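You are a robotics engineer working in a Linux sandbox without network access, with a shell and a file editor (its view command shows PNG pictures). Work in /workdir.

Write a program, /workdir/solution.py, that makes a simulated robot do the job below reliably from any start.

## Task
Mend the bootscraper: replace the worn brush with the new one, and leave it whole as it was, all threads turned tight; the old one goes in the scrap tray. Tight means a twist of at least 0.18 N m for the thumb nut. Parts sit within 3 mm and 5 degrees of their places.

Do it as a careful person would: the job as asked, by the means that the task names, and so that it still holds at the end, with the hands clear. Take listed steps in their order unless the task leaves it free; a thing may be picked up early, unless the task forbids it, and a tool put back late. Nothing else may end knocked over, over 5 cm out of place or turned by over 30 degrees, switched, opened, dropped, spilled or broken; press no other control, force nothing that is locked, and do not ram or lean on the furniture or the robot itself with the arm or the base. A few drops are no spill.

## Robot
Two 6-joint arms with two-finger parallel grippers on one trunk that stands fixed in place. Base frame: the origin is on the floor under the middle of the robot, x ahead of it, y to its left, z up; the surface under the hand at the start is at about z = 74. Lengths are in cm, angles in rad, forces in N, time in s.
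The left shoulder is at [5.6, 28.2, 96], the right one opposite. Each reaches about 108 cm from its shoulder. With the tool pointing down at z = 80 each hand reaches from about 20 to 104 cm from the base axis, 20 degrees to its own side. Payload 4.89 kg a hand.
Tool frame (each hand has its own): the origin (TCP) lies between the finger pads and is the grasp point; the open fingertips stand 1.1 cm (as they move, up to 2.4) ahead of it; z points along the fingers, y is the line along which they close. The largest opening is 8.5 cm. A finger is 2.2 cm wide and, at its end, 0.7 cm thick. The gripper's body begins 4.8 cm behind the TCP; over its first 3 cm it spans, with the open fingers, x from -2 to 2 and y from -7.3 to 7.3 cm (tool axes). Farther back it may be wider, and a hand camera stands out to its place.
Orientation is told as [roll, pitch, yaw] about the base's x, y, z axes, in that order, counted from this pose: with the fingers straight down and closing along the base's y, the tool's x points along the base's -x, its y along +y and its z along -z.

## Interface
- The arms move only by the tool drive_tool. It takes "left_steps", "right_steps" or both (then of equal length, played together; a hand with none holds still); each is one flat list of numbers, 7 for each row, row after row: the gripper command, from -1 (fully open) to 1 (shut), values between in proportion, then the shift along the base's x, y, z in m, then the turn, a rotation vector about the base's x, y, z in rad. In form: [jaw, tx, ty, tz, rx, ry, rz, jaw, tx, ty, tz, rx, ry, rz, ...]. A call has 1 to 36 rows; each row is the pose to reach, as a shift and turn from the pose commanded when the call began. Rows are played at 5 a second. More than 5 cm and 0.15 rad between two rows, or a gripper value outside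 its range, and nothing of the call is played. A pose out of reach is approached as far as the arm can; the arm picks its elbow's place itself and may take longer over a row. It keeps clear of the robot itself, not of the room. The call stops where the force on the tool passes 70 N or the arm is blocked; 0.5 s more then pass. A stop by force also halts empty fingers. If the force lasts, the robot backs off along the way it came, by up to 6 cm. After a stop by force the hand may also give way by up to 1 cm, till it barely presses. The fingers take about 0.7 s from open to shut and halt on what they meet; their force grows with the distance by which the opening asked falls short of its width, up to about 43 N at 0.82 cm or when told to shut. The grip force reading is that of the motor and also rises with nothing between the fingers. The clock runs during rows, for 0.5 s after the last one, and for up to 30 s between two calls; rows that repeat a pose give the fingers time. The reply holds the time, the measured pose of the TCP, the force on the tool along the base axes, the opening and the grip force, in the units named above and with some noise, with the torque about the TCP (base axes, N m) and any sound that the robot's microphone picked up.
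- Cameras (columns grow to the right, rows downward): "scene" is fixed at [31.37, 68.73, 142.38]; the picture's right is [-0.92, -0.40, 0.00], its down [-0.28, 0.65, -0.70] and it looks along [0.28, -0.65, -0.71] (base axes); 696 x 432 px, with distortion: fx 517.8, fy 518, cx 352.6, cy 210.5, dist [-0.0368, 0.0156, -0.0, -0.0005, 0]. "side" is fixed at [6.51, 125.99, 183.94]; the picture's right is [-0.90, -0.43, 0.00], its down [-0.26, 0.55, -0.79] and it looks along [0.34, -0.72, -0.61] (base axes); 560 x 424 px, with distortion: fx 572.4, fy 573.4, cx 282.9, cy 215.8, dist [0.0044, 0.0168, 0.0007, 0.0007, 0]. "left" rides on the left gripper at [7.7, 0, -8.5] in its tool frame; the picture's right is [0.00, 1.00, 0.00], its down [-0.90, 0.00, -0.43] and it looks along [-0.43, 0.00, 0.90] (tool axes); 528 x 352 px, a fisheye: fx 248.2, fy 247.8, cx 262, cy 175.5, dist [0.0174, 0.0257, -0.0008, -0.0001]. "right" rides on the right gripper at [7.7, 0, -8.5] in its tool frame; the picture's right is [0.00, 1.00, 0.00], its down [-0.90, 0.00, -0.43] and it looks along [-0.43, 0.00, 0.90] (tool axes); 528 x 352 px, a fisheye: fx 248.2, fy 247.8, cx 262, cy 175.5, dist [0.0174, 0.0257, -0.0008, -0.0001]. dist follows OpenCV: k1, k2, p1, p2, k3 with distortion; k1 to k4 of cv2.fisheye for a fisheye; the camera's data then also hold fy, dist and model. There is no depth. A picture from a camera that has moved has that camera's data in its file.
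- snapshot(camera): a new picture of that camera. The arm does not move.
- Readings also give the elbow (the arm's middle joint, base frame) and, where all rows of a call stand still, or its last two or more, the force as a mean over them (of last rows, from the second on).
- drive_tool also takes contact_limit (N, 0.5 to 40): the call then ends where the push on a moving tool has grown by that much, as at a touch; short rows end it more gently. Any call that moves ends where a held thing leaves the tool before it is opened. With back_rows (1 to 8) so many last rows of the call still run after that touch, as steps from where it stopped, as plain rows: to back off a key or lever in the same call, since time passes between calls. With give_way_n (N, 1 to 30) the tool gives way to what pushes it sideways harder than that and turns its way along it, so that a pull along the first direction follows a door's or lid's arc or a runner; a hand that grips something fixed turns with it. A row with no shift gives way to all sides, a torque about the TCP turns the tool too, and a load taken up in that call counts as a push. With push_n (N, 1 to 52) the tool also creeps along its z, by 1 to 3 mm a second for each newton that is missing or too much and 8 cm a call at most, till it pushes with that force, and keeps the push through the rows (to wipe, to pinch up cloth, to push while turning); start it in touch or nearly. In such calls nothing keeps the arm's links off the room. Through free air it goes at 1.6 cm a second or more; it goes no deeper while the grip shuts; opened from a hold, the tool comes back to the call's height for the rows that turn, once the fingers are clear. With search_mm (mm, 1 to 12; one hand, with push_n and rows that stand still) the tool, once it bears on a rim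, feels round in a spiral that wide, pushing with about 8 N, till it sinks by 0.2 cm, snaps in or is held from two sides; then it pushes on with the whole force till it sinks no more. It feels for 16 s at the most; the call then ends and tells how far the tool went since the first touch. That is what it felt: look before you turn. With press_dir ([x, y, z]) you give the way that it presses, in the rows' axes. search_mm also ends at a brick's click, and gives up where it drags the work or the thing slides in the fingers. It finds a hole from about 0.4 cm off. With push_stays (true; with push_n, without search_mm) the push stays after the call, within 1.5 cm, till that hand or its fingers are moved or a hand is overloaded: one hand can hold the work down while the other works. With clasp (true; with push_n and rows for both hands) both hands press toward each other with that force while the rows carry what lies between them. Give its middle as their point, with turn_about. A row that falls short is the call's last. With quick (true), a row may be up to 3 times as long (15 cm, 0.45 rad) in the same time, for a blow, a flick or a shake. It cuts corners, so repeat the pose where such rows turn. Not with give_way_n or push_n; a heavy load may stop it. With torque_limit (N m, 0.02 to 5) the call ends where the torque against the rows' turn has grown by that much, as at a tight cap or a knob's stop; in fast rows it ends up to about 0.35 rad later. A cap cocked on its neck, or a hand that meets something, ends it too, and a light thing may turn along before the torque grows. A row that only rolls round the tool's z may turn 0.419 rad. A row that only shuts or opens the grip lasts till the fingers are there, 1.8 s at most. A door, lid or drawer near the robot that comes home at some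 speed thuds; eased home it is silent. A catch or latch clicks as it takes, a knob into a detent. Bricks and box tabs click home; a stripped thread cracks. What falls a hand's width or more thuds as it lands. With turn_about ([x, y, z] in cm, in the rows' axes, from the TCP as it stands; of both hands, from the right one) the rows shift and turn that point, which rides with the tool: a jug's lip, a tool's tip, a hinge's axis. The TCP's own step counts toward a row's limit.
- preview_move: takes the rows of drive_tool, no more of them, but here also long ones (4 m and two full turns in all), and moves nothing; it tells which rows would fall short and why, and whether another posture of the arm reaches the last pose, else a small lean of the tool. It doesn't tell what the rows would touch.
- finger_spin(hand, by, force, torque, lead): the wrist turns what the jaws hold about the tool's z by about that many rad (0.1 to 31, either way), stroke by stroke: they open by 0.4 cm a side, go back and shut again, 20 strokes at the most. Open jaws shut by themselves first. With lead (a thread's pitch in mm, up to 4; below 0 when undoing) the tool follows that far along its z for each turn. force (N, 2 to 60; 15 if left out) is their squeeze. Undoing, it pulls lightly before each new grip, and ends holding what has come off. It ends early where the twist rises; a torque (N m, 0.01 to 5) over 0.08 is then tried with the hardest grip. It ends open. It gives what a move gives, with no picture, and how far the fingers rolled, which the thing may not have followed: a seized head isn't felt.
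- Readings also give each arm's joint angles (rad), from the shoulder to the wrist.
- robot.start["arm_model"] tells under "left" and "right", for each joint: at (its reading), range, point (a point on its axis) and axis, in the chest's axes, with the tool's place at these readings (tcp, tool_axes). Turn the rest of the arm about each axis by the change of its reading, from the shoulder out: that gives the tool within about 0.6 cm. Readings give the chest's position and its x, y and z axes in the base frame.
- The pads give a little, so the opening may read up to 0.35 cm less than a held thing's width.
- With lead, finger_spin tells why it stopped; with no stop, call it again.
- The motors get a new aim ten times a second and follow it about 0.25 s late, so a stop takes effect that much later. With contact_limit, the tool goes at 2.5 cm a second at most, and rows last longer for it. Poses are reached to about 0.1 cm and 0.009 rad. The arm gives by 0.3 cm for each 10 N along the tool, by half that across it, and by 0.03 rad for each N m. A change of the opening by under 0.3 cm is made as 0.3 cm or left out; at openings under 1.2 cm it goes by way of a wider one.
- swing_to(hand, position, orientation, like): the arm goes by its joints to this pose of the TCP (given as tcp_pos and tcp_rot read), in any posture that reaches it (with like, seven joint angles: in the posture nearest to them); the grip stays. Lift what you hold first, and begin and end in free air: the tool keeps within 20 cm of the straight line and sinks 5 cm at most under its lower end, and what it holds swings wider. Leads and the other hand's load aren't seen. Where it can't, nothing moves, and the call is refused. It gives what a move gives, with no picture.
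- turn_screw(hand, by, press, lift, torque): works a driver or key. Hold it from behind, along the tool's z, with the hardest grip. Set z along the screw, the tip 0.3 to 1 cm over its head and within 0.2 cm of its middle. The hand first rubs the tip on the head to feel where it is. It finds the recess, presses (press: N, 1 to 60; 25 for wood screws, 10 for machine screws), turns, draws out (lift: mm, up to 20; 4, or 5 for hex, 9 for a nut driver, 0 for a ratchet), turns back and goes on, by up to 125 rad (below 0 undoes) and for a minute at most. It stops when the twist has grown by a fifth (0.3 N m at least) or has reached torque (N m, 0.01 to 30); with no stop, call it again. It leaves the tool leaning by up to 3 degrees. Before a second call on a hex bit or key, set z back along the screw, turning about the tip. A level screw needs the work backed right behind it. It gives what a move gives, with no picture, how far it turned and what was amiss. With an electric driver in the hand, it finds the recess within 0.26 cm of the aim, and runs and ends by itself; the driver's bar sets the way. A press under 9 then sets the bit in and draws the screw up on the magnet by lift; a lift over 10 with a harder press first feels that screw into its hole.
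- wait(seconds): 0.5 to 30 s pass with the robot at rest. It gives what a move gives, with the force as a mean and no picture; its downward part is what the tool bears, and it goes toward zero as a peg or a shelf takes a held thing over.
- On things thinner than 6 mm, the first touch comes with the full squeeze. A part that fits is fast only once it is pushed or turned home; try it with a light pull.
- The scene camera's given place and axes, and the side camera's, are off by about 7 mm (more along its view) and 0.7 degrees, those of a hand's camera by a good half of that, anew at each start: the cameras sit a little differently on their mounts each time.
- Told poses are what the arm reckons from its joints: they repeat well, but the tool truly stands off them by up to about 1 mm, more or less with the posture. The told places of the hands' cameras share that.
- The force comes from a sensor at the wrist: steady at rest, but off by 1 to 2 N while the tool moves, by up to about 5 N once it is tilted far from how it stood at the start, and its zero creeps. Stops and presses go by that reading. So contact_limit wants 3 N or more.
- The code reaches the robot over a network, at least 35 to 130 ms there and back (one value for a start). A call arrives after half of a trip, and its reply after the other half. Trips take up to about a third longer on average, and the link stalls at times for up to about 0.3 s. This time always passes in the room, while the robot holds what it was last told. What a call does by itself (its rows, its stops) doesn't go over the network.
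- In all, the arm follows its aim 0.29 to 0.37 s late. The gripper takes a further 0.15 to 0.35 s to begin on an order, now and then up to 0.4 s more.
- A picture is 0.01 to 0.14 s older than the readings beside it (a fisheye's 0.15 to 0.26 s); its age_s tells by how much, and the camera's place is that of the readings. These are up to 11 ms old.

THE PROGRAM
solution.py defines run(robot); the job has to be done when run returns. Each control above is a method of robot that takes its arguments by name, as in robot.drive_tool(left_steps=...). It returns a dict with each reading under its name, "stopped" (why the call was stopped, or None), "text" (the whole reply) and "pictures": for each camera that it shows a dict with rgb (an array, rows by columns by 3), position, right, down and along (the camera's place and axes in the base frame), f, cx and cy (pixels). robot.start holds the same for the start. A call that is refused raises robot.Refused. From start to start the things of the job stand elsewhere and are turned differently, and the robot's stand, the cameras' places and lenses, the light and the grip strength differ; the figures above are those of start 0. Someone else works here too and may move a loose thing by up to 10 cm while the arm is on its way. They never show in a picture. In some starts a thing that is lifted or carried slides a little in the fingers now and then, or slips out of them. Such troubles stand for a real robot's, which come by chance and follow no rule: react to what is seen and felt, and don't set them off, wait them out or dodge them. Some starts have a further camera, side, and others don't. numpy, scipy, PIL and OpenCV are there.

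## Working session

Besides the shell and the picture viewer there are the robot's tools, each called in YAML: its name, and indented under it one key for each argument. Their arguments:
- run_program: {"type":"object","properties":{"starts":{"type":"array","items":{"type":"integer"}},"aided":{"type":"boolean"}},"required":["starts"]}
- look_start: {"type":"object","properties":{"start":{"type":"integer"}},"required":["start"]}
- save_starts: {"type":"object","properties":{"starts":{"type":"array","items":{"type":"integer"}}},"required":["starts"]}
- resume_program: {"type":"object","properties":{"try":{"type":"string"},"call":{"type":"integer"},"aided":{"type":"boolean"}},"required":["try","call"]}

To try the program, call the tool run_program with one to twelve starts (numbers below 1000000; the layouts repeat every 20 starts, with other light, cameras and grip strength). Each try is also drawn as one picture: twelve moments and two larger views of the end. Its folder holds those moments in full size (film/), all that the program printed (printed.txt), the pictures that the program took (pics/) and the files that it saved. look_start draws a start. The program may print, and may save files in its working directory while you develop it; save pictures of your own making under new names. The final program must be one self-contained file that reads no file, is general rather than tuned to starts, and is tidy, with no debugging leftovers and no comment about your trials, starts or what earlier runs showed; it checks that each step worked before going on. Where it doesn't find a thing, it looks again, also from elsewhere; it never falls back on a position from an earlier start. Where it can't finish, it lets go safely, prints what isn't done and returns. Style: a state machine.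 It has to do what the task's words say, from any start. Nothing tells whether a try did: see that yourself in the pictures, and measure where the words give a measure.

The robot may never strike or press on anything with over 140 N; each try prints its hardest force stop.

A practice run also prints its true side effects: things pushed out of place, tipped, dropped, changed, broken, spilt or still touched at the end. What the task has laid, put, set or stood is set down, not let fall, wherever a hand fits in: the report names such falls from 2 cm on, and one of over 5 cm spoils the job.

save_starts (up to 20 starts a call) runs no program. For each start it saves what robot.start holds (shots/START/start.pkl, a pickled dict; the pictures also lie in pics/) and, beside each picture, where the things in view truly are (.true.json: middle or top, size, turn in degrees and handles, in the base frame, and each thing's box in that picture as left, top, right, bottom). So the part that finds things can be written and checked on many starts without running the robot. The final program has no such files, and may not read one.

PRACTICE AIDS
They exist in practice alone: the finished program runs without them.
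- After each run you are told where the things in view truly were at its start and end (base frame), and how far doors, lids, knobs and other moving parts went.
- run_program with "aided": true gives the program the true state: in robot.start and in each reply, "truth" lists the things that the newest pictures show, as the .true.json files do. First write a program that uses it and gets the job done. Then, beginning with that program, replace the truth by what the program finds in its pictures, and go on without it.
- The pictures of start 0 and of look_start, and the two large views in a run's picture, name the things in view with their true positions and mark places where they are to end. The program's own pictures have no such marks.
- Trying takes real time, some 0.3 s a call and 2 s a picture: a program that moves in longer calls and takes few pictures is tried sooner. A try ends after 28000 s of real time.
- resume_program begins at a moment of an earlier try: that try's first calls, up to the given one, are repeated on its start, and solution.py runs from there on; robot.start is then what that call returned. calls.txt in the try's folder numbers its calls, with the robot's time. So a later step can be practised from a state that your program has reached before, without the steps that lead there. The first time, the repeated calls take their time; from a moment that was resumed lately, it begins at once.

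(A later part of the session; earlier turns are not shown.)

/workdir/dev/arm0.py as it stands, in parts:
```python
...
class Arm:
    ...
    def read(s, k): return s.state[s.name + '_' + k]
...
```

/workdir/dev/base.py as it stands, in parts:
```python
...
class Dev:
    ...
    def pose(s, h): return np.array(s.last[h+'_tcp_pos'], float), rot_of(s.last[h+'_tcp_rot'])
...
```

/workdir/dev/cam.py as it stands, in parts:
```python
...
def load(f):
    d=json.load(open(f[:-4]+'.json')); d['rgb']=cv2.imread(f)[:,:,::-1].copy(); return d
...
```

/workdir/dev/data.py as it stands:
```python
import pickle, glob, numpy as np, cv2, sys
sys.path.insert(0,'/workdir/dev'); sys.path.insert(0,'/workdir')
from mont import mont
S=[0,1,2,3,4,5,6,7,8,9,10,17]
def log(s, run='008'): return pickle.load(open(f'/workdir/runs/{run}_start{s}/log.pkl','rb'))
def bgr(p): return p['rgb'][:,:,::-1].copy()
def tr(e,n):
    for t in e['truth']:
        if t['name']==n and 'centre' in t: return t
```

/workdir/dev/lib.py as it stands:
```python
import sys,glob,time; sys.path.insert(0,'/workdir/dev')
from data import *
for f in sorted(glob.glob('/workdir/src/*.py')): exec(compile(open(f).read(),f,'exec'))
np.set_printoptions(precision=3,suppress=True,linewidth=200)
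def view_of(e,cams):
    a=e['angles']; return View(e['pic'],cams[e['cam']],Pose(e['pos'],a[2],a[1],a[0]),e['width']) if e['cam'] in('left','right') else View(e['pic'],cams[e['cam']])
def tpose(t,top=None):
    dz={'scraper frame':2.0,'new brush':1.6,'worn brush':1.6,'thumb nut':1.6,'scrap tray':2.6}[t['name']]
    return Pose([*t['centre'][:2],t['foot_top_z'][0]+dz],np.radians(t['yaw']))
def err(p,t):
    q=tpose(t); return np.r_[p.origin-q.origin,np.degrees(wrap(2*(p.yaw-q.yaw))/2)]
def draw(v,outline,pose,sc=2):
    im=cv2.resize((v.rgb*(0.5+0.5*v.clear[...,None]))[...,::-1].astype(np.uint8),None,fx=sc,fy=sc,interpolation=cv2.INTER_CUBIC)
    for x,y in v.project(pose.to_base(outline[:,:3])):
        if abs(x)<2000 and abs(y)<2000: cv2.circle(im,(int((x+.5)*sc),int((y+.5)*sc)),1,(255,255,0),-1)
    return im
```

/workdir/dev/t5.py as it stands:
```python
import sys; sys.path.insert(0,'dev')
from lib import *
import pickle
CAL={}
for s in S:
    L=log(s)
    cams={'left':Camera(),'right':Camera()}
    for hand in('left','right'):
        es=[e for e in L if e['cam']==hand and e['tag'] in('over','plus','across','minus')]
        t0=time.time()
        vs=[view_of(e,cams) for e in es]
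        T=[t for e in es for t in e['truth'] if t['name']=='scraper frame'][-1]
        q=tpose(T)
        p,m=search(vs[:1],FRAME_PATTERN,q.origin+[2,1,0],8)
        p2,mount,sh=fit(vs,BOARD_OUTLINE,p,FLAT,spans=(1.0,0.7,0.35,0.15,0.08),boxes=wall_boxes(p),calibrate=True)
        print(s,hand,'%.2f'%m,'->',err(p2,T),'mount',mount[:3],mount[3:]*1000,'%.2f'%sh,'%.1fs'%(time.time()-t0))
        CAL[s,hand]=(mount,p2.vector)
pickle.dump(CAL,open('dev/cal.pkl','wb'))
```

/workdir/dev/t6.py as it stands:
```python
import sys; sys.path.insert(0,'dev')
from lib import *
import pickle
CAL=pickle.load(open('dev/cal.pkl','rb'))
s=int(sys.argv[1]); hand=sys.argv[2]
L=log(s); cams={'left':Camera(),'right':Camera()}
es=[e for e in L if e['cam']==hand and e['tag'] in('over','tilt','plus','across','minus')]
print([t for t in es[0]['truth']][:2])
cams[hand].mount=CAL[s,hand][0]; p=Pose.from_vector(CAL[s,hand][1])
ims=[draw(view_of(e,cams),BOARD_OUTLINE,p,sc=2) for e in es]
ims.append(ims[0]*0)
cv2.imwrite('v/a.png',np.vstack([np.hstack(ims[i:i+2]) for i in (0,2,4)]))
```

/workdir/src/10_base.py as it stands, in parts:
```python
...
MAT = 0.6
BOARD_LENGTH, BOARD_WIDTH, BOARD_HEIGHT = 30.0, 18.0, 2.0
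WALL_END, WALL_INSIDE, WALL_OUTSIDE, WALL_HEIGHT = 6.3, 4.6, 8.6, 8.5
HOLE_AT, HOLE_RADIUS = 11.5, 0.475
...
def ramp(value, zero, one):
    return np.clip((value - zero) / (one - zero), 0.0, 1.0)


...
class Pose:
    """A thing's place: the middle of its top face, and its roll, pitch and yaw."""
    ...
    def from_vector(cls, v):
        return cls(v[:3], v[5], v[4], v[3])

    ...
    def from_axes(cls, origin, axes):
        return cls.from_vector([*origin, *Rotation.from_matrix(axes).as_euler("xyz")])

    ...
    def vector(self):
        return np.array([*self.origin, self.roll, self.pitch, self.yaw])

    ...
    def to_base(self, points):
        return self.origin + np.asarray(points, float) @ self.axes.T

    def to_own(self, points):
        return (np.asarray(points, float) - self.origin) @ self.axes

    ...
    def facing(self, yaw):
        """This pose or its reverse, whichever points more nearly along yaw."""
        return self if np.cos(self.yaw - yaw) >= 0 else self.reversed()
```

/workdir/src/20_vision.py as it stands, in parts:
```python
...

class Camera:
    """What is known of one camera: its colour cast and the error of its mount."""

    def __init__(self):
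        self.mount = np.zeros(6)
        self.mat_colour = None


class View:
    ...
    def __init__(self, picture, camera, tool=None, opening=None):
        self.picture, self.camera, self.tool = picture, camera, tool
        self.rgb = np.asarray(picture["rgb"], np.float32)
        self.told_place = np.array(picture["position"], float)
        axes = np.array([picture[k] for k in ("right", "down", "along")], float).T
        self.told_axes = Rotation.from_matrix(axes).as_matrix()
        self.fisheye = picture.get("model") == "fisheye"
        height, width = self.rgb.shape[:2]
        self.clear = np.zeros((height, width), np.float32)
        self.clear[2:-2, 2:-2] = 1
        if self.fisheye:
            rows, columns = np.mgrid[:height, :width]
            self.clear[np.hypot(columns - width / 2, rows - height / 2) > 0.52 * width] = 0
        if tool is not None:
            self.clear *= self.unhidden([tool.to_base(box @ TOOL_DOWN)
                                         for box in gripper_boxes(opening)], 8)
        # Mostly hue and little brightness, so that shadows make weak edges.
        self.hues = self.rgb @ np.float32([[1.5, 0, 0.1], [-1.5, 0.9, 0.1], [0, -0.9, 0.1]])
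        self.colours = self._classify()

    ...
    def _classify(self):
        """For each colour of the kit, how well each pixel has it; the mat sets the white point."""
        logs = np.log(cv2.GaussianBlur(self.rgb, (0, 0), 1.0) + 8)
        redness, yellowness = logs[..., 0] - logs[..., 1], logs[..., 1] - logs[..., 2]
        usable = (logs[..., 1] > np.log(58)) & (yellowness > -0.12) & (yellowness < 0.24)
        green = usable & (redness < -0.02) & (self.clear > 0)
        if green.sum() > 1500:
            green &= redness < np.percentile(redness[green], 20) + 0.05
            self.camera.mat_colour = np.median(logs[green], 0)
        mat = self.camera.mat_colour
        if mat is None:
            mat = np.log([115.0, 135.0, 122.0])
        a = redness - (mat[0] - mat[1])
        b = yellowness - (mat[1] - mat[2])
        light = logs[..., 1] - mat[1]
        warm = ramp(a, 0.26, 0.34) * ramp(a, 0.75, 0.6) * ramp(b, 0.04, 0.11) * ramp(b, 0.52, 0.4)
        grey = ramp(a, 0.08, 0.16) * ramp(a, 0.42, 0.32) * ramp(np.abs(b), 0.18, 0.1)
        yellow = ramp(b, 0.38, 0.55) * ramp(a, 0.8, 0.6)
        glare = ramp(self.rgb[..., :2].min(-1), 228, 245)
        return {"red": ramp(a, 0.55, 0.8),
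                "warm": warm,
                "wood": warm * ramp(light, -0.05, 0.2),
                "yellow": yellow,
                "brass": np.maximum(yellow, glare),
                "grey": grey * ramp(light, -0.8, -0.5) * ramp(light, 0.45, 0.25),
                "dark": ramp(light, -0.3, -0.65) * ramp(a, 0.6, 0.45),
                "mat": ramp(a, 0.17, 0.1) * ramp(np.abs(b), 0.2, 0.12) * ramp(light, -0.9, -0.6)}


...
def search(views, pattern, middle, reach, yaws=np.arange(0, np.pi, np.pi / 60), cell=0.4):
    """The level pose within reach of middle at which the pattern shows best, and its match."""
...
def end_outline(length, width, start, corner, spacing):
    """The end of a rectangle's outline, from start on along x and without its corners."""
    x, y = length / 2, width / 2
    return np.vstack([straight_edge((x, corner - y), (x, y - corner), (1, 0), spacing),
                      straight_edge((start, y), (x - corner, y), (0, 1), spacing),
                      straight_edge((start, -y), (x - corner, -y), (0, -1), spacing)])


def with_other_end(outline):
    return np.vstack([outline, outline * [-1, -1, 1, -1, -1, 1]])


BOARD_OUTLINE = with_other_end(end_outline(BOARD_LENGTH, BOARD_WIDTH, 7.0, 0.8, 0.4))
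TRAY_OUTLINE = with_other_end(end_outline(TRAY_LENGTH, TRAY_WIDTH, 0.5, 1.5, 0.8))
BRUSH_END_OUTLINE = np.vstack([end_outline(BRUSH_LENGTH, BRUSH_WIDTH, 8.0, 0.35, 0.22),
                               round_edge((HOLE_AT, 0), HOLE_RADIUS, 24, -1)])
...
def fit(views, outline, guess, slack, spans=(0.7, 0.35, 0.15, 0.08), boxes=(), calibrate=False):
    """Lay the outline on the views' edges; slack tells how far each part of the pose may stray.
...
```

```bash
cd /workdir
python3 - <<'EOF'
s=open('src/20_vision.py').read()
s=s.replace('''"red": ramp(a, 0.55, 0.8),''','''"red": ramp(a - b, 0.36, 0.55) * ramp(a, 0.4, 0.55),''')
s=s.replace('''"wood": warm * ramp(light, -0.05, 0.2),''','''"wood": np.maximum(warm * ramp(light, -0.05, 0.2), 0.7 * glare),''')
s=s.replace('''BOARD_OUTLINE = with_other_end(end_outline(BOARD_LENGTH, BOARD_WIDTH, 7.0, 0.8, 0.4))''','''BOARD_OUTLINE = (with_other_end(end_outline(BOARD_LENGTH, BOARD_WIDTH, 7.0, 0.8, 0.4))
                 - [0, 0, BOARD_BEVEL, 0, 0, 0])''')
open('src/20_vision.py','w').write(s)
s=open('src/10_base.py').read()
s=s.replace("BOARD_LENGTH, BOARD_WIDTH, BOARD_HEIGHT = 30.0, 18.0, 2.0","BOARD_LENGTH, BOARD_WIDTH, BOARD_HEIGHT, BOARD_BEVEL = 30.0, 18.0, 2.0, 0.17")
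open('src/10_base.py','w').write(s)
EOF
sed -i "s/in('over','plus'/in('over','tilt','plus'/" dev/t5.py && python3 dev/t5.py >/dev/null; python3 dev/t8.py | cut -c1-150
cat > dev/t10.py <<'EOF'
import sys; sys.path.insert(0,'dev')
from lib import *
import pickle
CAL=pickle.load(open('dev/cal.pkl','rb'))
ims=[]
for s in S:
    L=log(s); cams={'left':Camera(),'right':Camera()}
    for h in cams: cams[h].mount=CAL[s,h][0]
    for e in L:
        if e['tag']=='over': view_of(e,cams)
    print(s)
    for e in [e for e in L if e['tag'].startswith('held') and e['width']>3][:4]:
        v=view_of(e,cams); tool=v.tool
        g=Pose(tool.to_base([-2.7,0,-0.9]),tool.yaw,tool.pitch,tool.roll)
        O=BRUSH_END_OUTLINE*[-1,-1,1,-1,-1,1]+[HOLE_AT,0,0,0,0,0]
        p,_,sh=fit([v],O,g,(1,.3,.5,.02,.1,.03))
        r=Pose.from_axes(tool.to_own(p.origin),tool.axes.T@p.axes)
        print('   %-10s'%e['tag'],r.origin,np.degrees(r.vector[3:]).round(2),'%.2f'%sh)
        if s in(0,5,7) and e['tag'] in('held0','held_frame'): ims.append(draw(v,O,p,1.5))
cv2.imwrite('v/a.png',np.vstack([np.hstack(ims[i:i+2]) for i in (0,2,4)]))
EOF
python3 dev/t10.py
```

```text
0 0.95 [-0.043 -0.002 -0.257] 0.96 | free [-0.049 -0.012  0.005 -0.257] [-0.1  0.1] | two [-0.032  0.014  0.016 -0.247] [ 0.1 -1.8] 0.98 0
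1 0.91 [-0.005  0.091 -0.076] 1.00 | free [ 0.006  0.112  0.016 -0.068] [0.5 0.4] | two [ 0.05   0.118 -0.016  0.172] [ 0.4 -3.6] 0.97 0
2 0.88 [-0.134 -0.132  0.17 ] 1.00 | free [-0.145 -0.128  0.067  0.165] [-0.  -1.6] | two [-0.12  -0.13   0.079  0.185] [ 0.2 -2.2] 1.00 0
3 0.94 [-0.081  0.04   0.216] 1.00 | free [-0.08   0.04   0.054  0.216] [0.2 0. ] | two [-0.057 -0.005  0.037  0.483] [ 0.2 -1.5] 0.96 0
4 0.93 [ 0.047 -0.072 -0.212] 0.98 | free [ 0.052 -0.071  0.074 -0.214] [ 0.3 -0.1] | two [ 0.079 -0.072  0.078 -0.252] [0.4 3.5] 1.00 0
5 0.82 [-0.03  -0.173  0.839] 0.88 | free [-0.029 -0.161  0.301  0.89 ] [0.7 0.1] | two [-0.033 -0.153  0.179  0.845] [0.1 1.1] 0.91 0
6 0.97 [ 0.061 -0.006  0.27 ] 1.00 | free [ 0.049 -0.006  0.15   0.272] [0.3 0.2] | two [ 0.054 -0.007  0.102  0.251] [0.1 0.1] 1.00 0
7 0.85 [-0.037  0.04   0.707] 1.00 | free [-0.066  0.042  0.103  0.679] [-0.1 -1.8] | two [-0.031  0.051  0.098  0.65 ] [0.1 0.4] 1.00 0
8 0.97 [-0.054  0.084 -0.306] 0.99 | free [-0.056  0.088  0.132 -0.308] [ 0.3 -0.8] | two [-0.059  0.087  0.077 -0.324] [0.  0.4] 0.98 0
9 0.94 [-0.059 -0.01  -0.385] 1.00 | free [-0.067 -0.026  0.043 -0.375] [-0.2  2. ] | two [-0.04  -0.01   0.086 -0.54 ] [0.3 3.7] 1.00 0
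10 0.95 [-0.064 -0.024 -0.192] 0.95 | free [-0.092 -0.026  0.055 -0.189] [-0.3 -0.1] | two [-0.054 -0.027  0.077 -0.159] [ 0.1 -0.4] 0.99 0
17 0.90 [-0.076  0.059  0.679] 1.00 | free [-0.075  0.055 -0.012  0.679] [-0.1  0.8] | two [-0.044  0.083  0.029  0.736] [0.3 0.8] 1.00 0
0
   held0      [-2.714  0.019 -0.865] [-0.2   0.49 -0.3 ] 1.00
   held1      [-2.724  0.01  -0.885] [-0.03 -0.32 -0.2 ] 0.76
   held_frame [-2.695 -0.034 -0.903] [ 0.2  -0.06 -0.24] 1.00
   held2      [-2.697  0.001 -0.89 ] [-0.39  0.81 -0.08] 0.76
1
   held0      [-2.526 -0.116 -0.88 ] [ 0.2  -0.8  -0.23] 1.00
   held1      [-2.558 -0.1   -0.907] [ 0.26 -0.23 -0.43] 0.83
   held_frame [-2.543 -0.078 -0.889] [ 0.17  0.17 -0.4 ] 1.00
   held2      [-2.539 -0.08  -0.89 ] [ 0.1  -0.09 -0.3 ] 0.81
2
   held0      [-2.767 -0.028 -0.891] [ 0.11  0.43 -0.02] 1.00
   held1      [-2.81  -0.051 -0.862] [-0.05  0.27  0.12] 0.73
   held_frame [-2.863  0.013 -0.875] [ 0.06  0.07 -0.1 ] 1.00
   held2      [-2.787 -0.054 -0.877] [-0.21  1.39  0.01] 0.81
3
   held0      [-2.694 -0.143 -0.928] [0.17 0.24 0.03] 1.00
   held1      [-2.683 -0.201 -0.969] [ 0.24 -0.03  0.4 ] 0.72
   held_frame [-2.621 -0.102 -0.989] [ 0.06 -0.97  0.19] 1.00
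   held2      [-2.676 -0.18  -0.927] [0.09 0.34 0.21] 0.72
4
   held0      [-2.574 -0.046 -0.906] [-0.17 -0.54  0.08] 0.70
   held1      [-2.598 -0.073 -0.97 ] [-0.01 -0.13  0.01] 0.80
   held_frame [-2.685 -0.066 -0.968] [-0.12 -0.3   0.16] 1.00
   held2      [-2.579 -0.04  -0.955] [-0.03 -0.08  0.03] 0.70
5
   held0      [-2.677 -0.266 -0.897] [ 0.1  -1.69  0.67] 0.69
   held1      [-2.623 -0.27  -1.012] [-0.2   1.39  0.69] 0.74
   held_frame [-2.713 -0.14  -0.954] [ 0.25 -0.19  0.45] 0.91
   held2      [-2.665 -0.263 -0.967] [-0.06  0.54  0.36] 0.78
6
   held0      [-2.612 -0.09  -0.845] [ 0.05  0.1  -0.28] 1.00
   held1      [-2.613 -0.059 -0.859] [ 0.03 -0.03 -0.02] 0.75
   held_frame [-2.734 -0.116 -0.838] [ 0.05 -0.28  0.24] 1.00
7
   held0      [-2.673 -0.089 -0.883] [ 0.28 -0.26  0.44] 0.91
   held1      [-2.694 -0.092 -0.887] [0.17 0.05 0.64] 0.76
   held_frame [-2.757 -0.11  -0.883] [ 0.47 -1.99 -0.04] 0.98
   held2      [-2.679 -0.08  -0.849] [ 0.32 -1.05  0.48] 0.83
8
   held0      [-2.694  0.079 -0.851] [ 0.27 -1.22 -0.12] 0.94
   held1      [-2.7    0.111 -0.925] [ 0.29 -0.28  0.31] 0.72
   held_frame [-2.642  0.082 -0.884] [ 0.08 -0.25 -0.16] 1.00
   held2      [-2.664  0.101 -0.924] [ 0.23 -0.07  0.15] 0.72
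9
   held0      [-2.661  0.065 -0.799] [ 0.08  0.38 -0.38] 0.81
10
   held0      [-2.755 -0.082 -0.8  ] [ 0.44 -0.84 -0.15] 0.70
   held1      [-2.764 -0.057 -0.878] [ 0.07  0.02 -0.01] 0.80
   held_frame [-2.827 -0.003 -0.818] [0.57 0.1  0.01] 1.00
   held2      [-2.803 -0.05  -0.817] [0.22 0.05 0.17] 0.94
17
   held0      [-2.635 -0.085 -0.909] [-0.03 -0.1   0.52] 0.81
   held1      [-2.602 -0.069 -0.925] [ 0.04 -0.64  0.36] 0.89
   held_frame [-2.699 -0.013 -0.951] [ 0.07 -0.19  0.77] 1.00
   held2      [-2.618 -0.071 -0.94 ] [-0.02  0.27  0.46] 0.98
```

View /workdir/v/a.png

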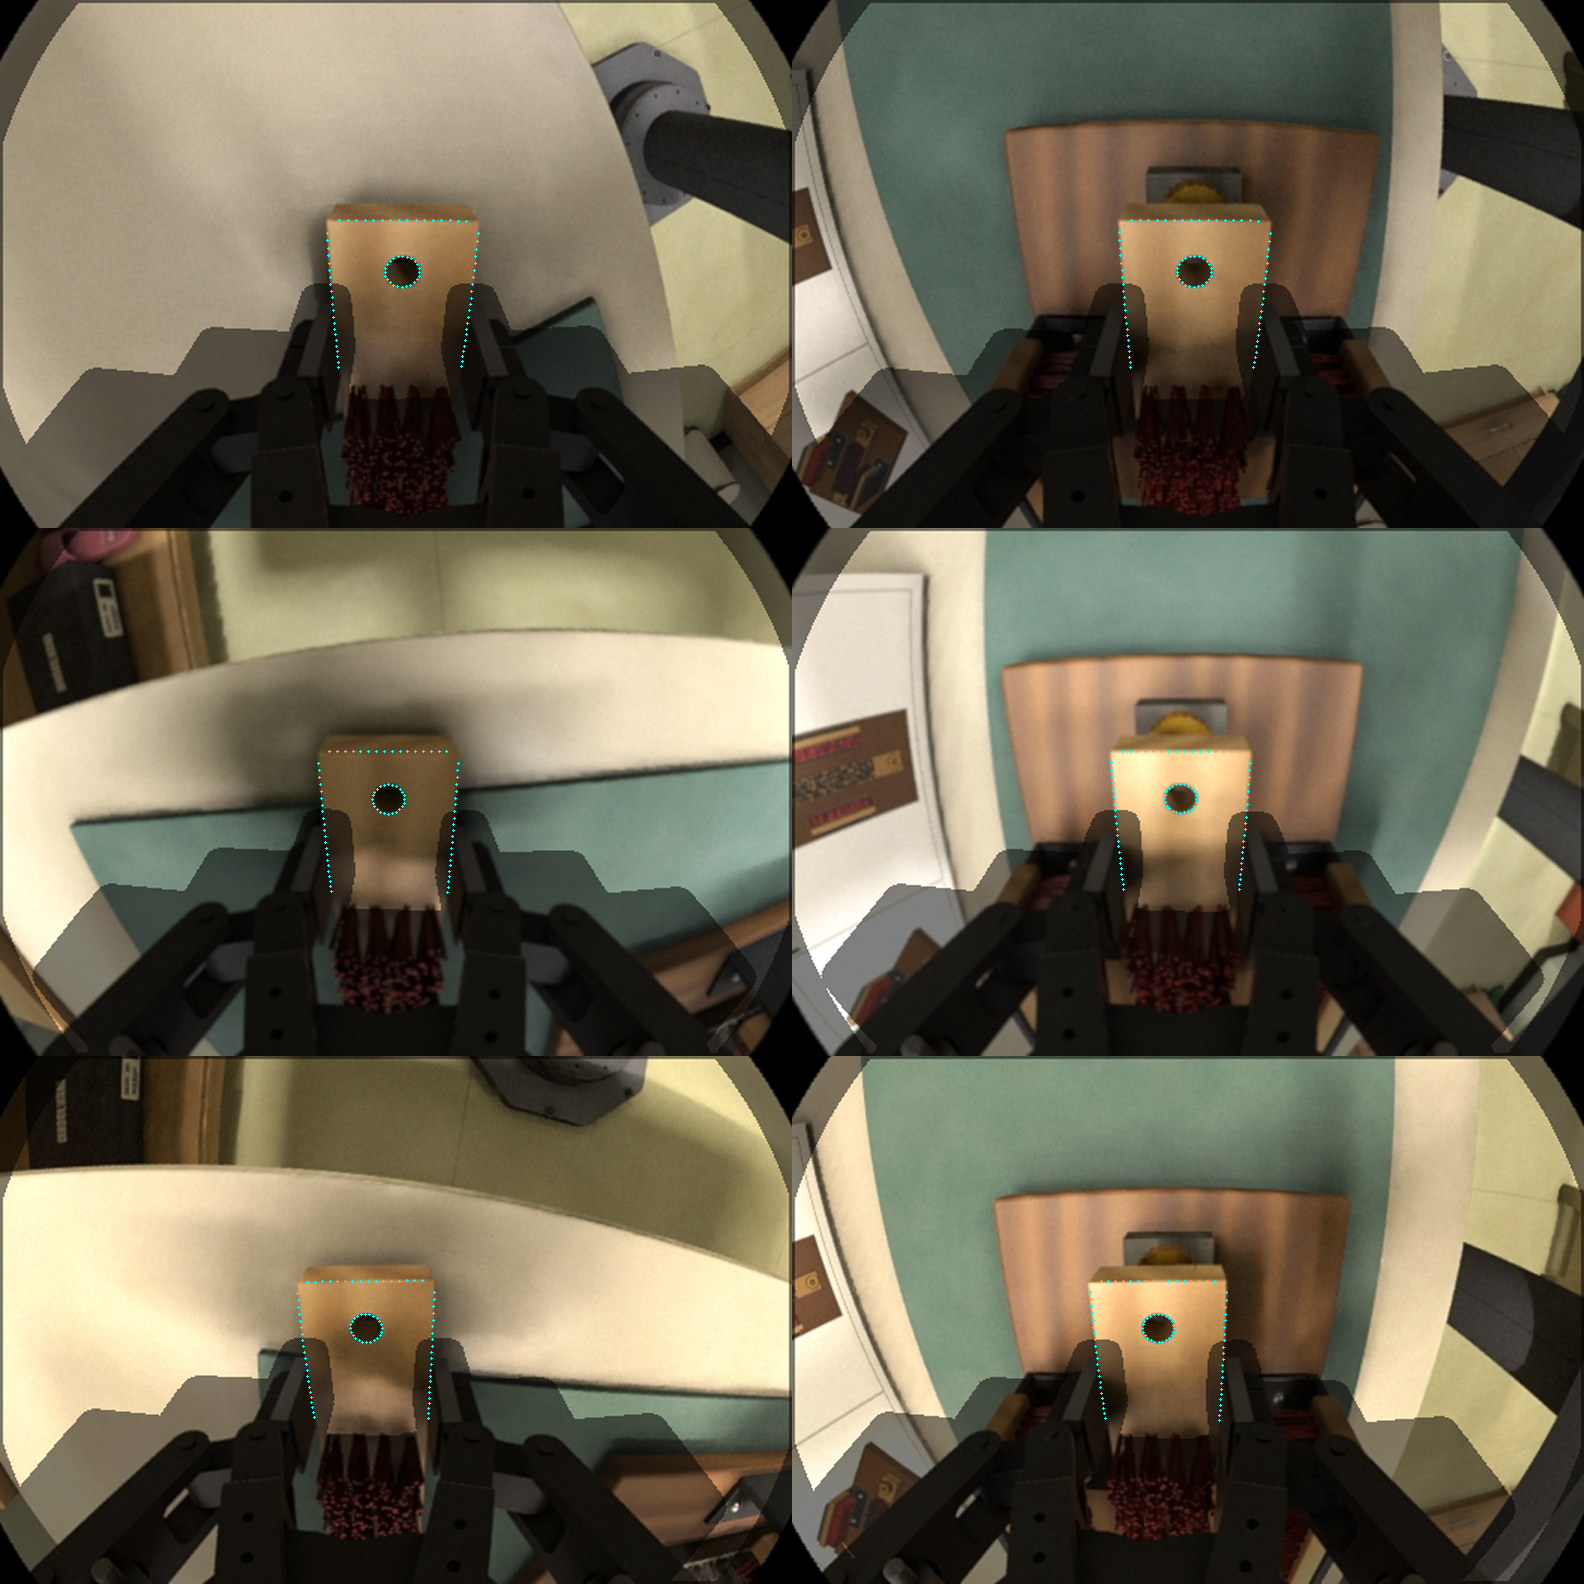

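```bash
cd /workdir && cat > dev/t11.py <<'EOF'
import sys; sys.path.insert(0,'dev')
from lib import *
for s in (6,5):
    L=log(s); cams={'left':Camera(),'right':Camera()}
    for e in L:
        if e['cam']!='right': continue
        v=view_of(e,cams); t=v.tool
        print(s,'%-10s'%e['tag'],t.to_own(v.told_place), (Rotation.from_matrix(t.axes.T@v.told_axes).as_rotvec()*1000).round(1), e['pic'].get('age_s'), e['pic']['position'], e['pic']['along'])
EOF
python3 dev/t11.py
```

```text
6 over       [-7.637 -0.077  8.538] [1976.9 1974.8  447.2] 0.184 [ 53.5   -7.63 111.95] [ 0.425  0.067 -0.903]
6 tilt       [-7.675 -0.056  8.522] [1976.2 1976.   447.6] 0.189 [ 58.46  -6.85 100.08] [ 0.004  0.    -1.   ]
6 plus       [-7.654  0.031  8.535] [1976.5 1975.5  444.6] 0.2 [ 56.84   3.03 100.  ] [ 0.073 -0.424 -0.903]
6 across     [-7.615 -0.076  8.522] [1977.9 1975.9  447. ] 0.2 [52.56 -7.75 98.04] [ 0.422  0.065 -0.904]
6 minus      [-7.711 -0.049  8.522] [1976.3 1974.8  447.4] 0.177 [ 59.96 -16.62 100.03] [-0.066  0.424 -0.903]
6 nut_near   [-7.713 -0.036  8.506] [1976.3 1973.9  448.2] 0.203 [ 61.43 -25.75  92.49] [-0.07   0.427 -0.902]
6 brush_high [-7.637 -0.03   8.505] [1976.1 1975.5  446.3] 0.189 [ 46.5  -26.5  107.52] [ 0.431 -0.015 -0.902]
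6 brush_near [-7.64   0.004  8.545] [1977.8 1973.3  445.9] 0.181 [ 40.66 -26.25  91.56] [ 0.431 -0.019 -0.902]
6 held0      [-7.635 -0.051  8.51 ] [1976.1 1974.7  446.5] 0.193 [ 40.7  -26.28  85.56] [ 0.429 -0.02  -0.903]
6 held1      [-7.635 -0.041  8.52 ] [1977.  1975.6  448.1] 0.178 [ 40.58 -26.29  90.51] [ 0.429 -0.018 -0.903]
6 held_frame [-7.789 -0.087  8.525] [1974.3 1973.9  449. ] 0.195 [ 61.11 -23.07  93.5 ] [-0.07   0.424 -0.903]
6 held2      [-7.615 -0.064  8.492] [1977.  1975.9  447.6] 0.19 [ 40.68 -26.4   97.86] [ 0.424 -0.013 -0.905]
6 end        [-7.623 -0.019  8.49 ] [1975.8 1975.4  446.7] 0.197 [ 40.61 -26.39 108.47] [ 0.429 -0.012 -0.903]
5 over       [-7.715 -0.07   8.55 ] [1973.4 1975.3  445.1] 0.225 [ 77.09  -7.32 111.93] [ 0.429  0.036 -0.903]
5 tilt       [-7.665 -0.069  8.517] [1973.5 1977.5  445.2] 0.238 [ 77.16  -7.4  111.56] [ 0.421  0.039 -0.906]
5 plus       [-7.603 -0.01   8.507] [1973.2 1974.3  447.8] 0.227 [ 81.71   3.62 100.01] [ 0.035 -0.428 -0.903]
5 across     [-7.717 -0.054  8.527] [1973.6 1976.   445.1] 0.249 [76.7  -6.9  98.06] [ 0.426  0.034 -0.904]
5 minus      [-7.779  0.039  8.51 ] [1975.6 1976.9  446.7] 0.237 [ 83.44 -16.31 100.02] [-0.041  0.427 -0.903]
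5 nut_near   [-7.738  0.037  8.52 ] [1975.6 1976.2  444.6] 0.233 [ 84.26 -25.47  92.5 ] [-0.038  0.427 -0.903]
5 brush_high [-7.694 -0.127  8.553] [1972.8 1976.9  445. ] 0.226 [ 63.89 -30.05 107.43] [ 0.43  -0.046 -0.902]
5 brush_near [-7.706 -0.09   8.495] [1972.5 1976.6  444.1] 0.241 [ 58.09 -29.44  91.5 ] [ 0.429 -0.047 -0.902]
5 held0      [-7.687 -0.095  8.495] [1973.8 1977.1  444.5] 0.252 [ 58.08 -29.4   85.64] [ 0.428 -0.047 -0.902]
5 held1      [-7.675 -0.09   8.522] [1972.2 1977.   444.1] 0.245 [ 58.13 -29.49  90.5 ] [ 0.423 -0.046 -0.905]
5 held_frame [-7.726  0.008  8.509] [1975.9 1977.2  446.2] 0.237 [ 84.06 -22.82  93.46] [-0.04   0.431 -0.901]
5 held2      [-7.717 -0.088  8.516] [1972.8 1976.6  445.2] 0.229 [ 58.05 -29.4   88.51] [ 0.429 -0.046 -0.902]
5 brush_high [-7.717 -0.097  8.527] [1973.1 1976.1  445.7] 0.226 [ 63.96 -30.07 107.54] [ 0.425 -0.044 -0.904]
5 brush_near [-7.69  -0.069  8.51 ] [1973.8 1976.5  445.2] 0.249 [ 58.02 -29.43  91.48] [ 0.427 -0.05  -0.903]
5 held0      [-7.692 -0.064  8.49 ] [1974.6 1974.3  444.6] 0.244 [ 57.96 -29.45  85.63] [ 0.428 -0.043 -0.903]
5 held1      [-7.688 -0.071  8.505] [1973.8 1975.5  443.9] 0.227 [ 58.04 -29.49  90.5 ] [ 0.425 -0.043 -0.904]
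5 held_frame [-7.74  0.01  8.5 ] [1975.9 1976.7  444.6] 0.246 [ 83.98 -22.83  93.46] [-0.038  0.426 -0.904]
5 held2      [-7.674 -0.086  8.505] [1974.9 1975.4  444.5] 0.238 [ 57.95 -29.51  88.51] [ 0.429 -0.044 -0.902]
5 end        [-7.692 -0.096  8.546] [1973.5 1976.9  443.2] 0.249 [ 57.98 -29.5  108.54] [ 0.428 -0.044 -0.902]
```

```bash
cd /workdir && python3 - <<'EOF'
s=open('src/20_vision.py').read()
old=s[s.index('class Camera:'):s.index('        self.fisheye = picture')]
new='''def told_pose(picture):
    axes = np.array([picture[k] for k in ("right", "down", "along")], float).T
    return np.array(picture["position"], float), Rotation.from_matrix(axes).as_matrix()


class Camera:
    """What is known of one camera: its colour cast, its seat on the hand and that seat's error."""

    def __init__(self, picture, tool=None):
        self.mount = np.zeros(6)
        self.mat_colour = None
        if tool is not None:
            place, axes = told_pose(picture)
            self.seat, self.seat_axes = tool.to_own(place), tool.axes.T @ axes


class View:
    """One picture. For a hand camera, tool is the hand's pose and opening its opening."""

    def __init__(self, picture, camera, tool=None, opening=None):
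        self.picture, self.camera, self.tool = picture, camera, tool
        self.rgb = np.asarray(picture["rgb"], np.float32)
        if tool is None:
            self.told_place, self.told_axes = told_pose(picture)
        else:
            self.told_place, self.told_axes = tool.to_base(camera.seat), tool.axes @ camera.seat_axes
'''
s=s.replace(old,new)
open('src/20_vision.py','w').write(s)
s=open('dev/lib.py').read()
s+='''def cams_of(s):
    import pickle
    d=pickle.load(open(f'/workdir/shots/{s}/start.pkl','rb'))
    return {h:Camera(d['pictures'][h],Pose(d[h+'_tcp_pos'],*d[h+'_tcp_rot'][::-1])) for h in('left','right')}
'''
open('dev/lib.py','w').write(s)
EOF
sed -i "s/cams={'left':Camera(),'right':Camera()}/cams=cams_of(s)/" dev/t5.py dev/t6.py dev/t8.py dev/t10.py; python3 dev/t5.py | grep right; python3 dev/t10.py | grep -v held_frame | awk '{printf "%s %s %s %s %s %s|", $1,$2,$3,$4,$5,$6} /held2/{print ""}' | cut -c1-200
```

```text
0 right 0.99 -> [ 0.002 -0.057 -0.    -0.44 ] mount [-0.286  0.138  0.377] [-4.647 -1.505  1.607] 0.98 0.2s
1 right 0.99 -> [-0.024  0.03   0.     0.035] mount [-0.552  0.03  -0.272] [ 5.506 12.499 -0.103] 1.00 0.2s
2 right 0.99 -> [-0.094 -0.073  0.    -0.288] mount [-0.132 -0.067  0.088] [6.994 3.904 4.36 ] 0.99 0.2s
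3 right 0.99 -> [0.075 0.063 0.    0.676] mount [-0.275  0.022 -0.113] [-6.582  7.828  1.791] 0.97 0.2s
4 right 0.98 -> [ 0.04  -0.044  0.    -0.052] mount [ 0.287  0.202 -0.016] [ 0.858 -0.486  6.361] 0.98 0.2s
5 right 0.99 -> [ 0.047 -0.026 -0.     0.619] mount [ 0.1    0.314 -0.334] [ 1.749  3.534 -3.507] 0.98 0.2s
6 right 0.98 -> [ 0.059 -0.041  0.     0.274] mount [-0.057 -0.18  -0.954] [ 2.406  1.826 -1.967] 1.00 0.2s
7 right 0.93 -> [ 0.052  0.018 -0.    -0.338] mount [ 0.756  0.206 -0.573] [5.209 1.036 1.448] 0.98 0.2s
8 right 0.98 -> [-0.018 -0.048 -0.    -0.307] mount [ 0.337 -0.188  0.044] [-6.056 -2.412 -1.916] 0.98 0.2s
9 right 0.94 -> [-0.037  0.026 -0.     0.567] mount [-0.268  0.16  -0.663] [ 2.528 12.437 -6.581] 0.98 0.2s
10 right 0.98 -> [0.048 0.061 0.    0.357] mount [0.38  0.082 1.158] [ 0.05  -7.509  0.479] 0.99 0.2s
17 right 0.99 -> [-0.022  0.022 -0.     0.135] mount [ 0.392 -0.129  0.382] [-8.601  1.078 -5.252] 0.99 0.2s
0     |held0 [-2.763 0.036 -0.885] [-0.28 0.46|held1 [-2.77 0.032 -0.892] [-0.07 -0.31|held2 [-2.773 0.035 -0.883] [-0.4 0.64|
1     |held0 [-2.617 -0.061 -0.89 ] [|held1 [-2.623 -0.067 -0.903] [ 0.22|held2 [-2.624 -0.069 -0.895] [ 0.09|
2     |held0 [-2.823 0.034 -0.902] [-0.01 -0.25|held1 [-2.836 0.033 -0.889] [-0.07 0.15|held2 [-2.837 0.033 -0.882] [-0.28 0.78|
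3     |held0 [-2.627 -0.2 -0.939] [0.15 0.16|held1 [-2.627 -0.2 -0.949] [ 0.27|held2 [-2.627 -0.197 -0.941] [0.08 0.05|
4     |held0 [-2.677 0.057 -0.908] [-0.16 -0.51|held1 [-2.667 0.053 -0.967] [-0.01 -0.19|held2 [-2.663 0.053 -0.961] [-0.04 -0.18|
5     |held0 [-2.66 -0.082 -0.873] [ 0.11|held1 [-2.626 -0.082 -1.017] [-0.16 1.38|held2 [-2.63 -0.083 -0.967] [-0.03 0.62|
6     |held0 [-2.68 -0.036 -0.833] [ 0.03|held1 [-2.676 -0.034 -0.858] [-0.02 0.1|7     |held0 [-2.721 -0.045 -0.879] [ 0.24|held1 [-2.721 -0.045 -0.887] [ 0.13|held2 [-2.732 -0.043 -0.864] [ 0.3|
8     |held0 [-2.679 -0.005 -0.887] [ 0.29|held1 [-2.657 0.003 -0.943] [ 0.3|held2 [-2.658 -0.001 -0.939] [ 0.25|
9     |held0 [-2.668 0.019 -0.852] [ 0.06|10     |held0 [-2.733 0.05 -0.805] [ 0.41|held1 [-2.714 0.048 -0.869] [0.04 0.01|held2 [-2.714 0.053 -0.842] [0.17 0.29|
17     |held0 [-2.618 -0.039 -0.912] [-0.03 -0.12|held1 [-2.622 -0.039 -0.926] [ 0.03|held2 [-2.615 -0.031 -0.938] [-0.02 0.31|
```

```bash
cd /workdir
cat > dev/t12.py <<'EOF'
import sys; sys.path.insert(0,'dev')
from lib import *
import pickle
CAL=pickle.load(open('dev/cal.pkl','rb'))
ims=[]
for s in S:
    L=log(s); cams=cams_of(s)
    for h in cams: cams[h].mount=CAL[s,h][0]
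    V={(e['tag'],e['cam']):(view_of(e,cams),e) for e in L if not e['tag'].startswith(('held','brush'))}
    T={t['name']:t for e in L[:12] for t in e['truth'] if 'centre' in t}
    F=Pose.from_vector(CAL[s,'right'][1]).facing(tpose(T['scraper frame']).yaw)
    out=[]
    for tag in('over','minus','nut_near'):
        v=V[tag,'right'][0]
        p,m=search([v],NUT_PATTERN,F.to_base([0,0,3.2]),18,yaws=[0],cell=0.2)
        p2,_,sh=fit([v],NUT_OUTLINE,p,(1,1,.5,1e-4,1e-4,1e-4),spans=(0.35,0.15,0.08))
        out.append('%.2f %s %.2f'%(m,(F.to_own(p2.origin)-[11.5,0,3.2]).round(2),sh))
    im=draw(v,NUT_OUTLINE,p2,2); ims.append(im[100:400,380:680])
    v=V['tray','left'][0]
    p,m=search([v],TRAY_PATTERN,tpose(T['scrap tray']).origin+[2,1,0],12)
    p2,_,sh=fit([v],TRAY_OUTLINE,p,FLAT)
    out.append('tray %.2f %s %.2f'%(m,err(p2,T['scrap tray'])[[0,1,3]].round(1),sh))
    for tag in('over','plus','worn_near'):
        v=V[tag,'left'][0]
        p,m=search([v],WORN_BRUSH_PATTERN,F.to_base([1,1,1.6]),18)
        p2,_,sh=fit([v],BRUSH_OUTLINE,p,FLAT)
        out.append('worn %.2f %s %.2f'%(m,err(p2,T['worn brush'])[[0,1,3]].round(1),sh))
    ims.append(draw(v,BRUSH_OUTLINE,p2,2)[100:400,380:680])
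    print(s,*out,sep=' | ')
cv2.imwrite('v/a.png',np.vstack([np.hstack(ims[i:i+6]) for i in (0,6,12,18)]))
EOF
python3 dev/t12.py
```

```text
0 | 0.99 [ 0.05 -0.01 -0.21] 1.00 | 0.99 [ 0.01  0.01 -0.02] 1.00 | 0.96 [-0.05  0.02 -0.06] 1.00 | tray 0.99 [-0.1 -0.1  0. ] 0.63 | worn 0.73 [-0.2 -0.1 -1.6] 0.60 | worn 0.70 [-0.1 -0.  -0.6] 0.88 | worn 0.55 [ -8.6   9.2 -82.7] 0.09
1 | 0.99 [ 0.18  0.04 -0.4 ] 1.00 | 0.99 [ 0.01  0.03 -0.06] 1.00 | 0.96 [-0.05  0.09 -0.05] 1.00 | tray 0.99 [0.1 0.1 0.1] 1.00 | worn 0.75 [ 0.4  1.3 -0.1] 0.62 | worn 0.66 [ 0.2  0.7 -0. ] 0.60 | worn 0.57 [-15.7  10.   -2.6] 0.12
2 | 0.98 [ 0.11  0.01 -0.29] 1.00 | 0.98 [0.01 0.02 0.01] 1.00 | 0.99 [-0.02  0.07 -0.07] 1.00 | tray 0.96 [-0.   0.  -0.1] 1.00 | worn 0.74 [-0.  -0.1  0. ] 0.77 | worn 0.63 [-0.  -0.1  0. ] 0.83 | worn 0.59 [-9.6 12.5 75.6] 0.15
3 | 0.99 [ 0.19  0.1  -0.25] 1.00 | 0.99 [ 0.02  0.06 -0.08] 1.00 | 0.96 [-0.04  0.1  -0.09] 0.98 | tray 0.99 [-0.  -0.1 -0.2] 0.99 | worn 0.69 [-0.9  1.9  3.3] 0.30 | worn 0.61 [0.  0.1 0.2] 0.91 | worn 0.62 [-12.6  12.5  75.5] 0.14
4 | 0.93 [-0.   -0.04  0.05] 1.00 | 0.95 [ 0.   -0.    0.06] 1.00 | 0.96 [-0.04 -0.02 -0.1 ] 1.00 | tray 0.98 [ 0.  -0.   0.4] 1.00 | worn 0.76 [ 0.  -0.1  0.3] 0.76 | worn 0.65 [-0.  -0.   0.1] 0.83 | worn 0.65 [-12.4   9.3  88.9] 0.20
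5 | 0.99 [-0.02  0.    0.05] 0.90 | 0.99 [-0.01  0.02  0.19] 0.92 | 0.96 [-0.06 -0.02 -0.1 ] 1.00 | tray 0.92 [ 0.1 -0.   0.4] 0.87 | worn 0.72 [ 0.5  0.1 -1.5] 0.40 | worn 0.71 [ 0.3  0.  -1.1] 0.43 | worn 0.56 [ -9.7   3.9 -59. ] 0.00
6 | 0.99 [-0.   -0.04  0.06] 1.00 | 0.94 [0.01 0.01 0.02] 1.00 | 0.92 [-0.02 -0.01 -0.07] 1.00 | tray 0.98 [ 0.  -0.1  0.2] 1.00 | worn 0.73 [-0.1  0.   0. ] 0.77 | worn 0.71 [-0.   0.   0.1] 0.83 | worn 0.60 [-12.7   9.3  89.1] 0.38
7 | 0.96 [ 0.15  0.06 -0.32] 1.00 | 0.99 [-0.   -0.01  0.09] 0.98 | 0.96 [-0.01  0.02 -0.01] 1.00 | tray 0.91 [ 0.   0.  -0.8] 0.96 | worn 0.75 [-0.2  0.1 -1.8] 0.74 | worn 0.68 [ 0.   0.1 -0.8] 0.73 | worn 0.61 [-10.4  13.3  80.8] 0.15
8 | 0.99 [ 0.01  0.   -0.05] 1.00 | 0.97 [-0.01 -0.01  0.12] 1.00 | 0.96 [-0.04  0.05 -0.04] 1.00 | tray 0.98 [ 0.1 -0.1  0.1] 0.77 | worn 0.80 [-0.6 -0.1  0. ] 0.49 | worn 0.70 [ 0.  -0.7 -0.3] 0.57 | worn 0.62 [-10.2  13.1  78.4] 0.10
9 | 0.99 [ 0.08  0.01 -0.19] 0.97 | 0.95 [ 0.01 -0.01  0.08] 1.00 | 0.99 [-0.01 -0.02 -0.03] 1.00 | tray 0.97 [-0.  -0.1  0.4] 1.00 | worn 0.75 [-0.1 -0.   0.3] 0.74 | worn 0.74 [-0.1  0.1  0.4] 0.83 | worn 0.58 [ -8.    3.2 -46.9] 0.11
10 | 0.97 [ 0.06  0.02 -0.14] 1.00 | 0.99 [-0.   -0.02  0.05] 1.00 | 0.99 [ 0.   -0.01 -0.05] 0.98 | tray 0.98 [-0.2  0.   0.5] 1.00 | worn 0.74 [-0.6  1.2  2.6] 0.52 | worn 0.68 [ 0.3  0.1 -1.9] 0.49 | worn 0.64 [-12.1  10.  -89.8] 0.26
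17 | 0.91 [ 0.12  0.02 -0.25] 1.00 | 0.96 [0. 0. 0.] 1.00 | 0.96 [-0.05 -0.01 -0.06] 0.98 | tray 0.99 [ 0.  -0.  -0.6] 1.00 | worn 0.70 [-0.2 -0.3  1.2] 0.39 | worn 0.76 [ 0.5 -0.5 -0.4] 0.66 | worn 0.60 [-15.4  13.   -0.3] 0.58
```

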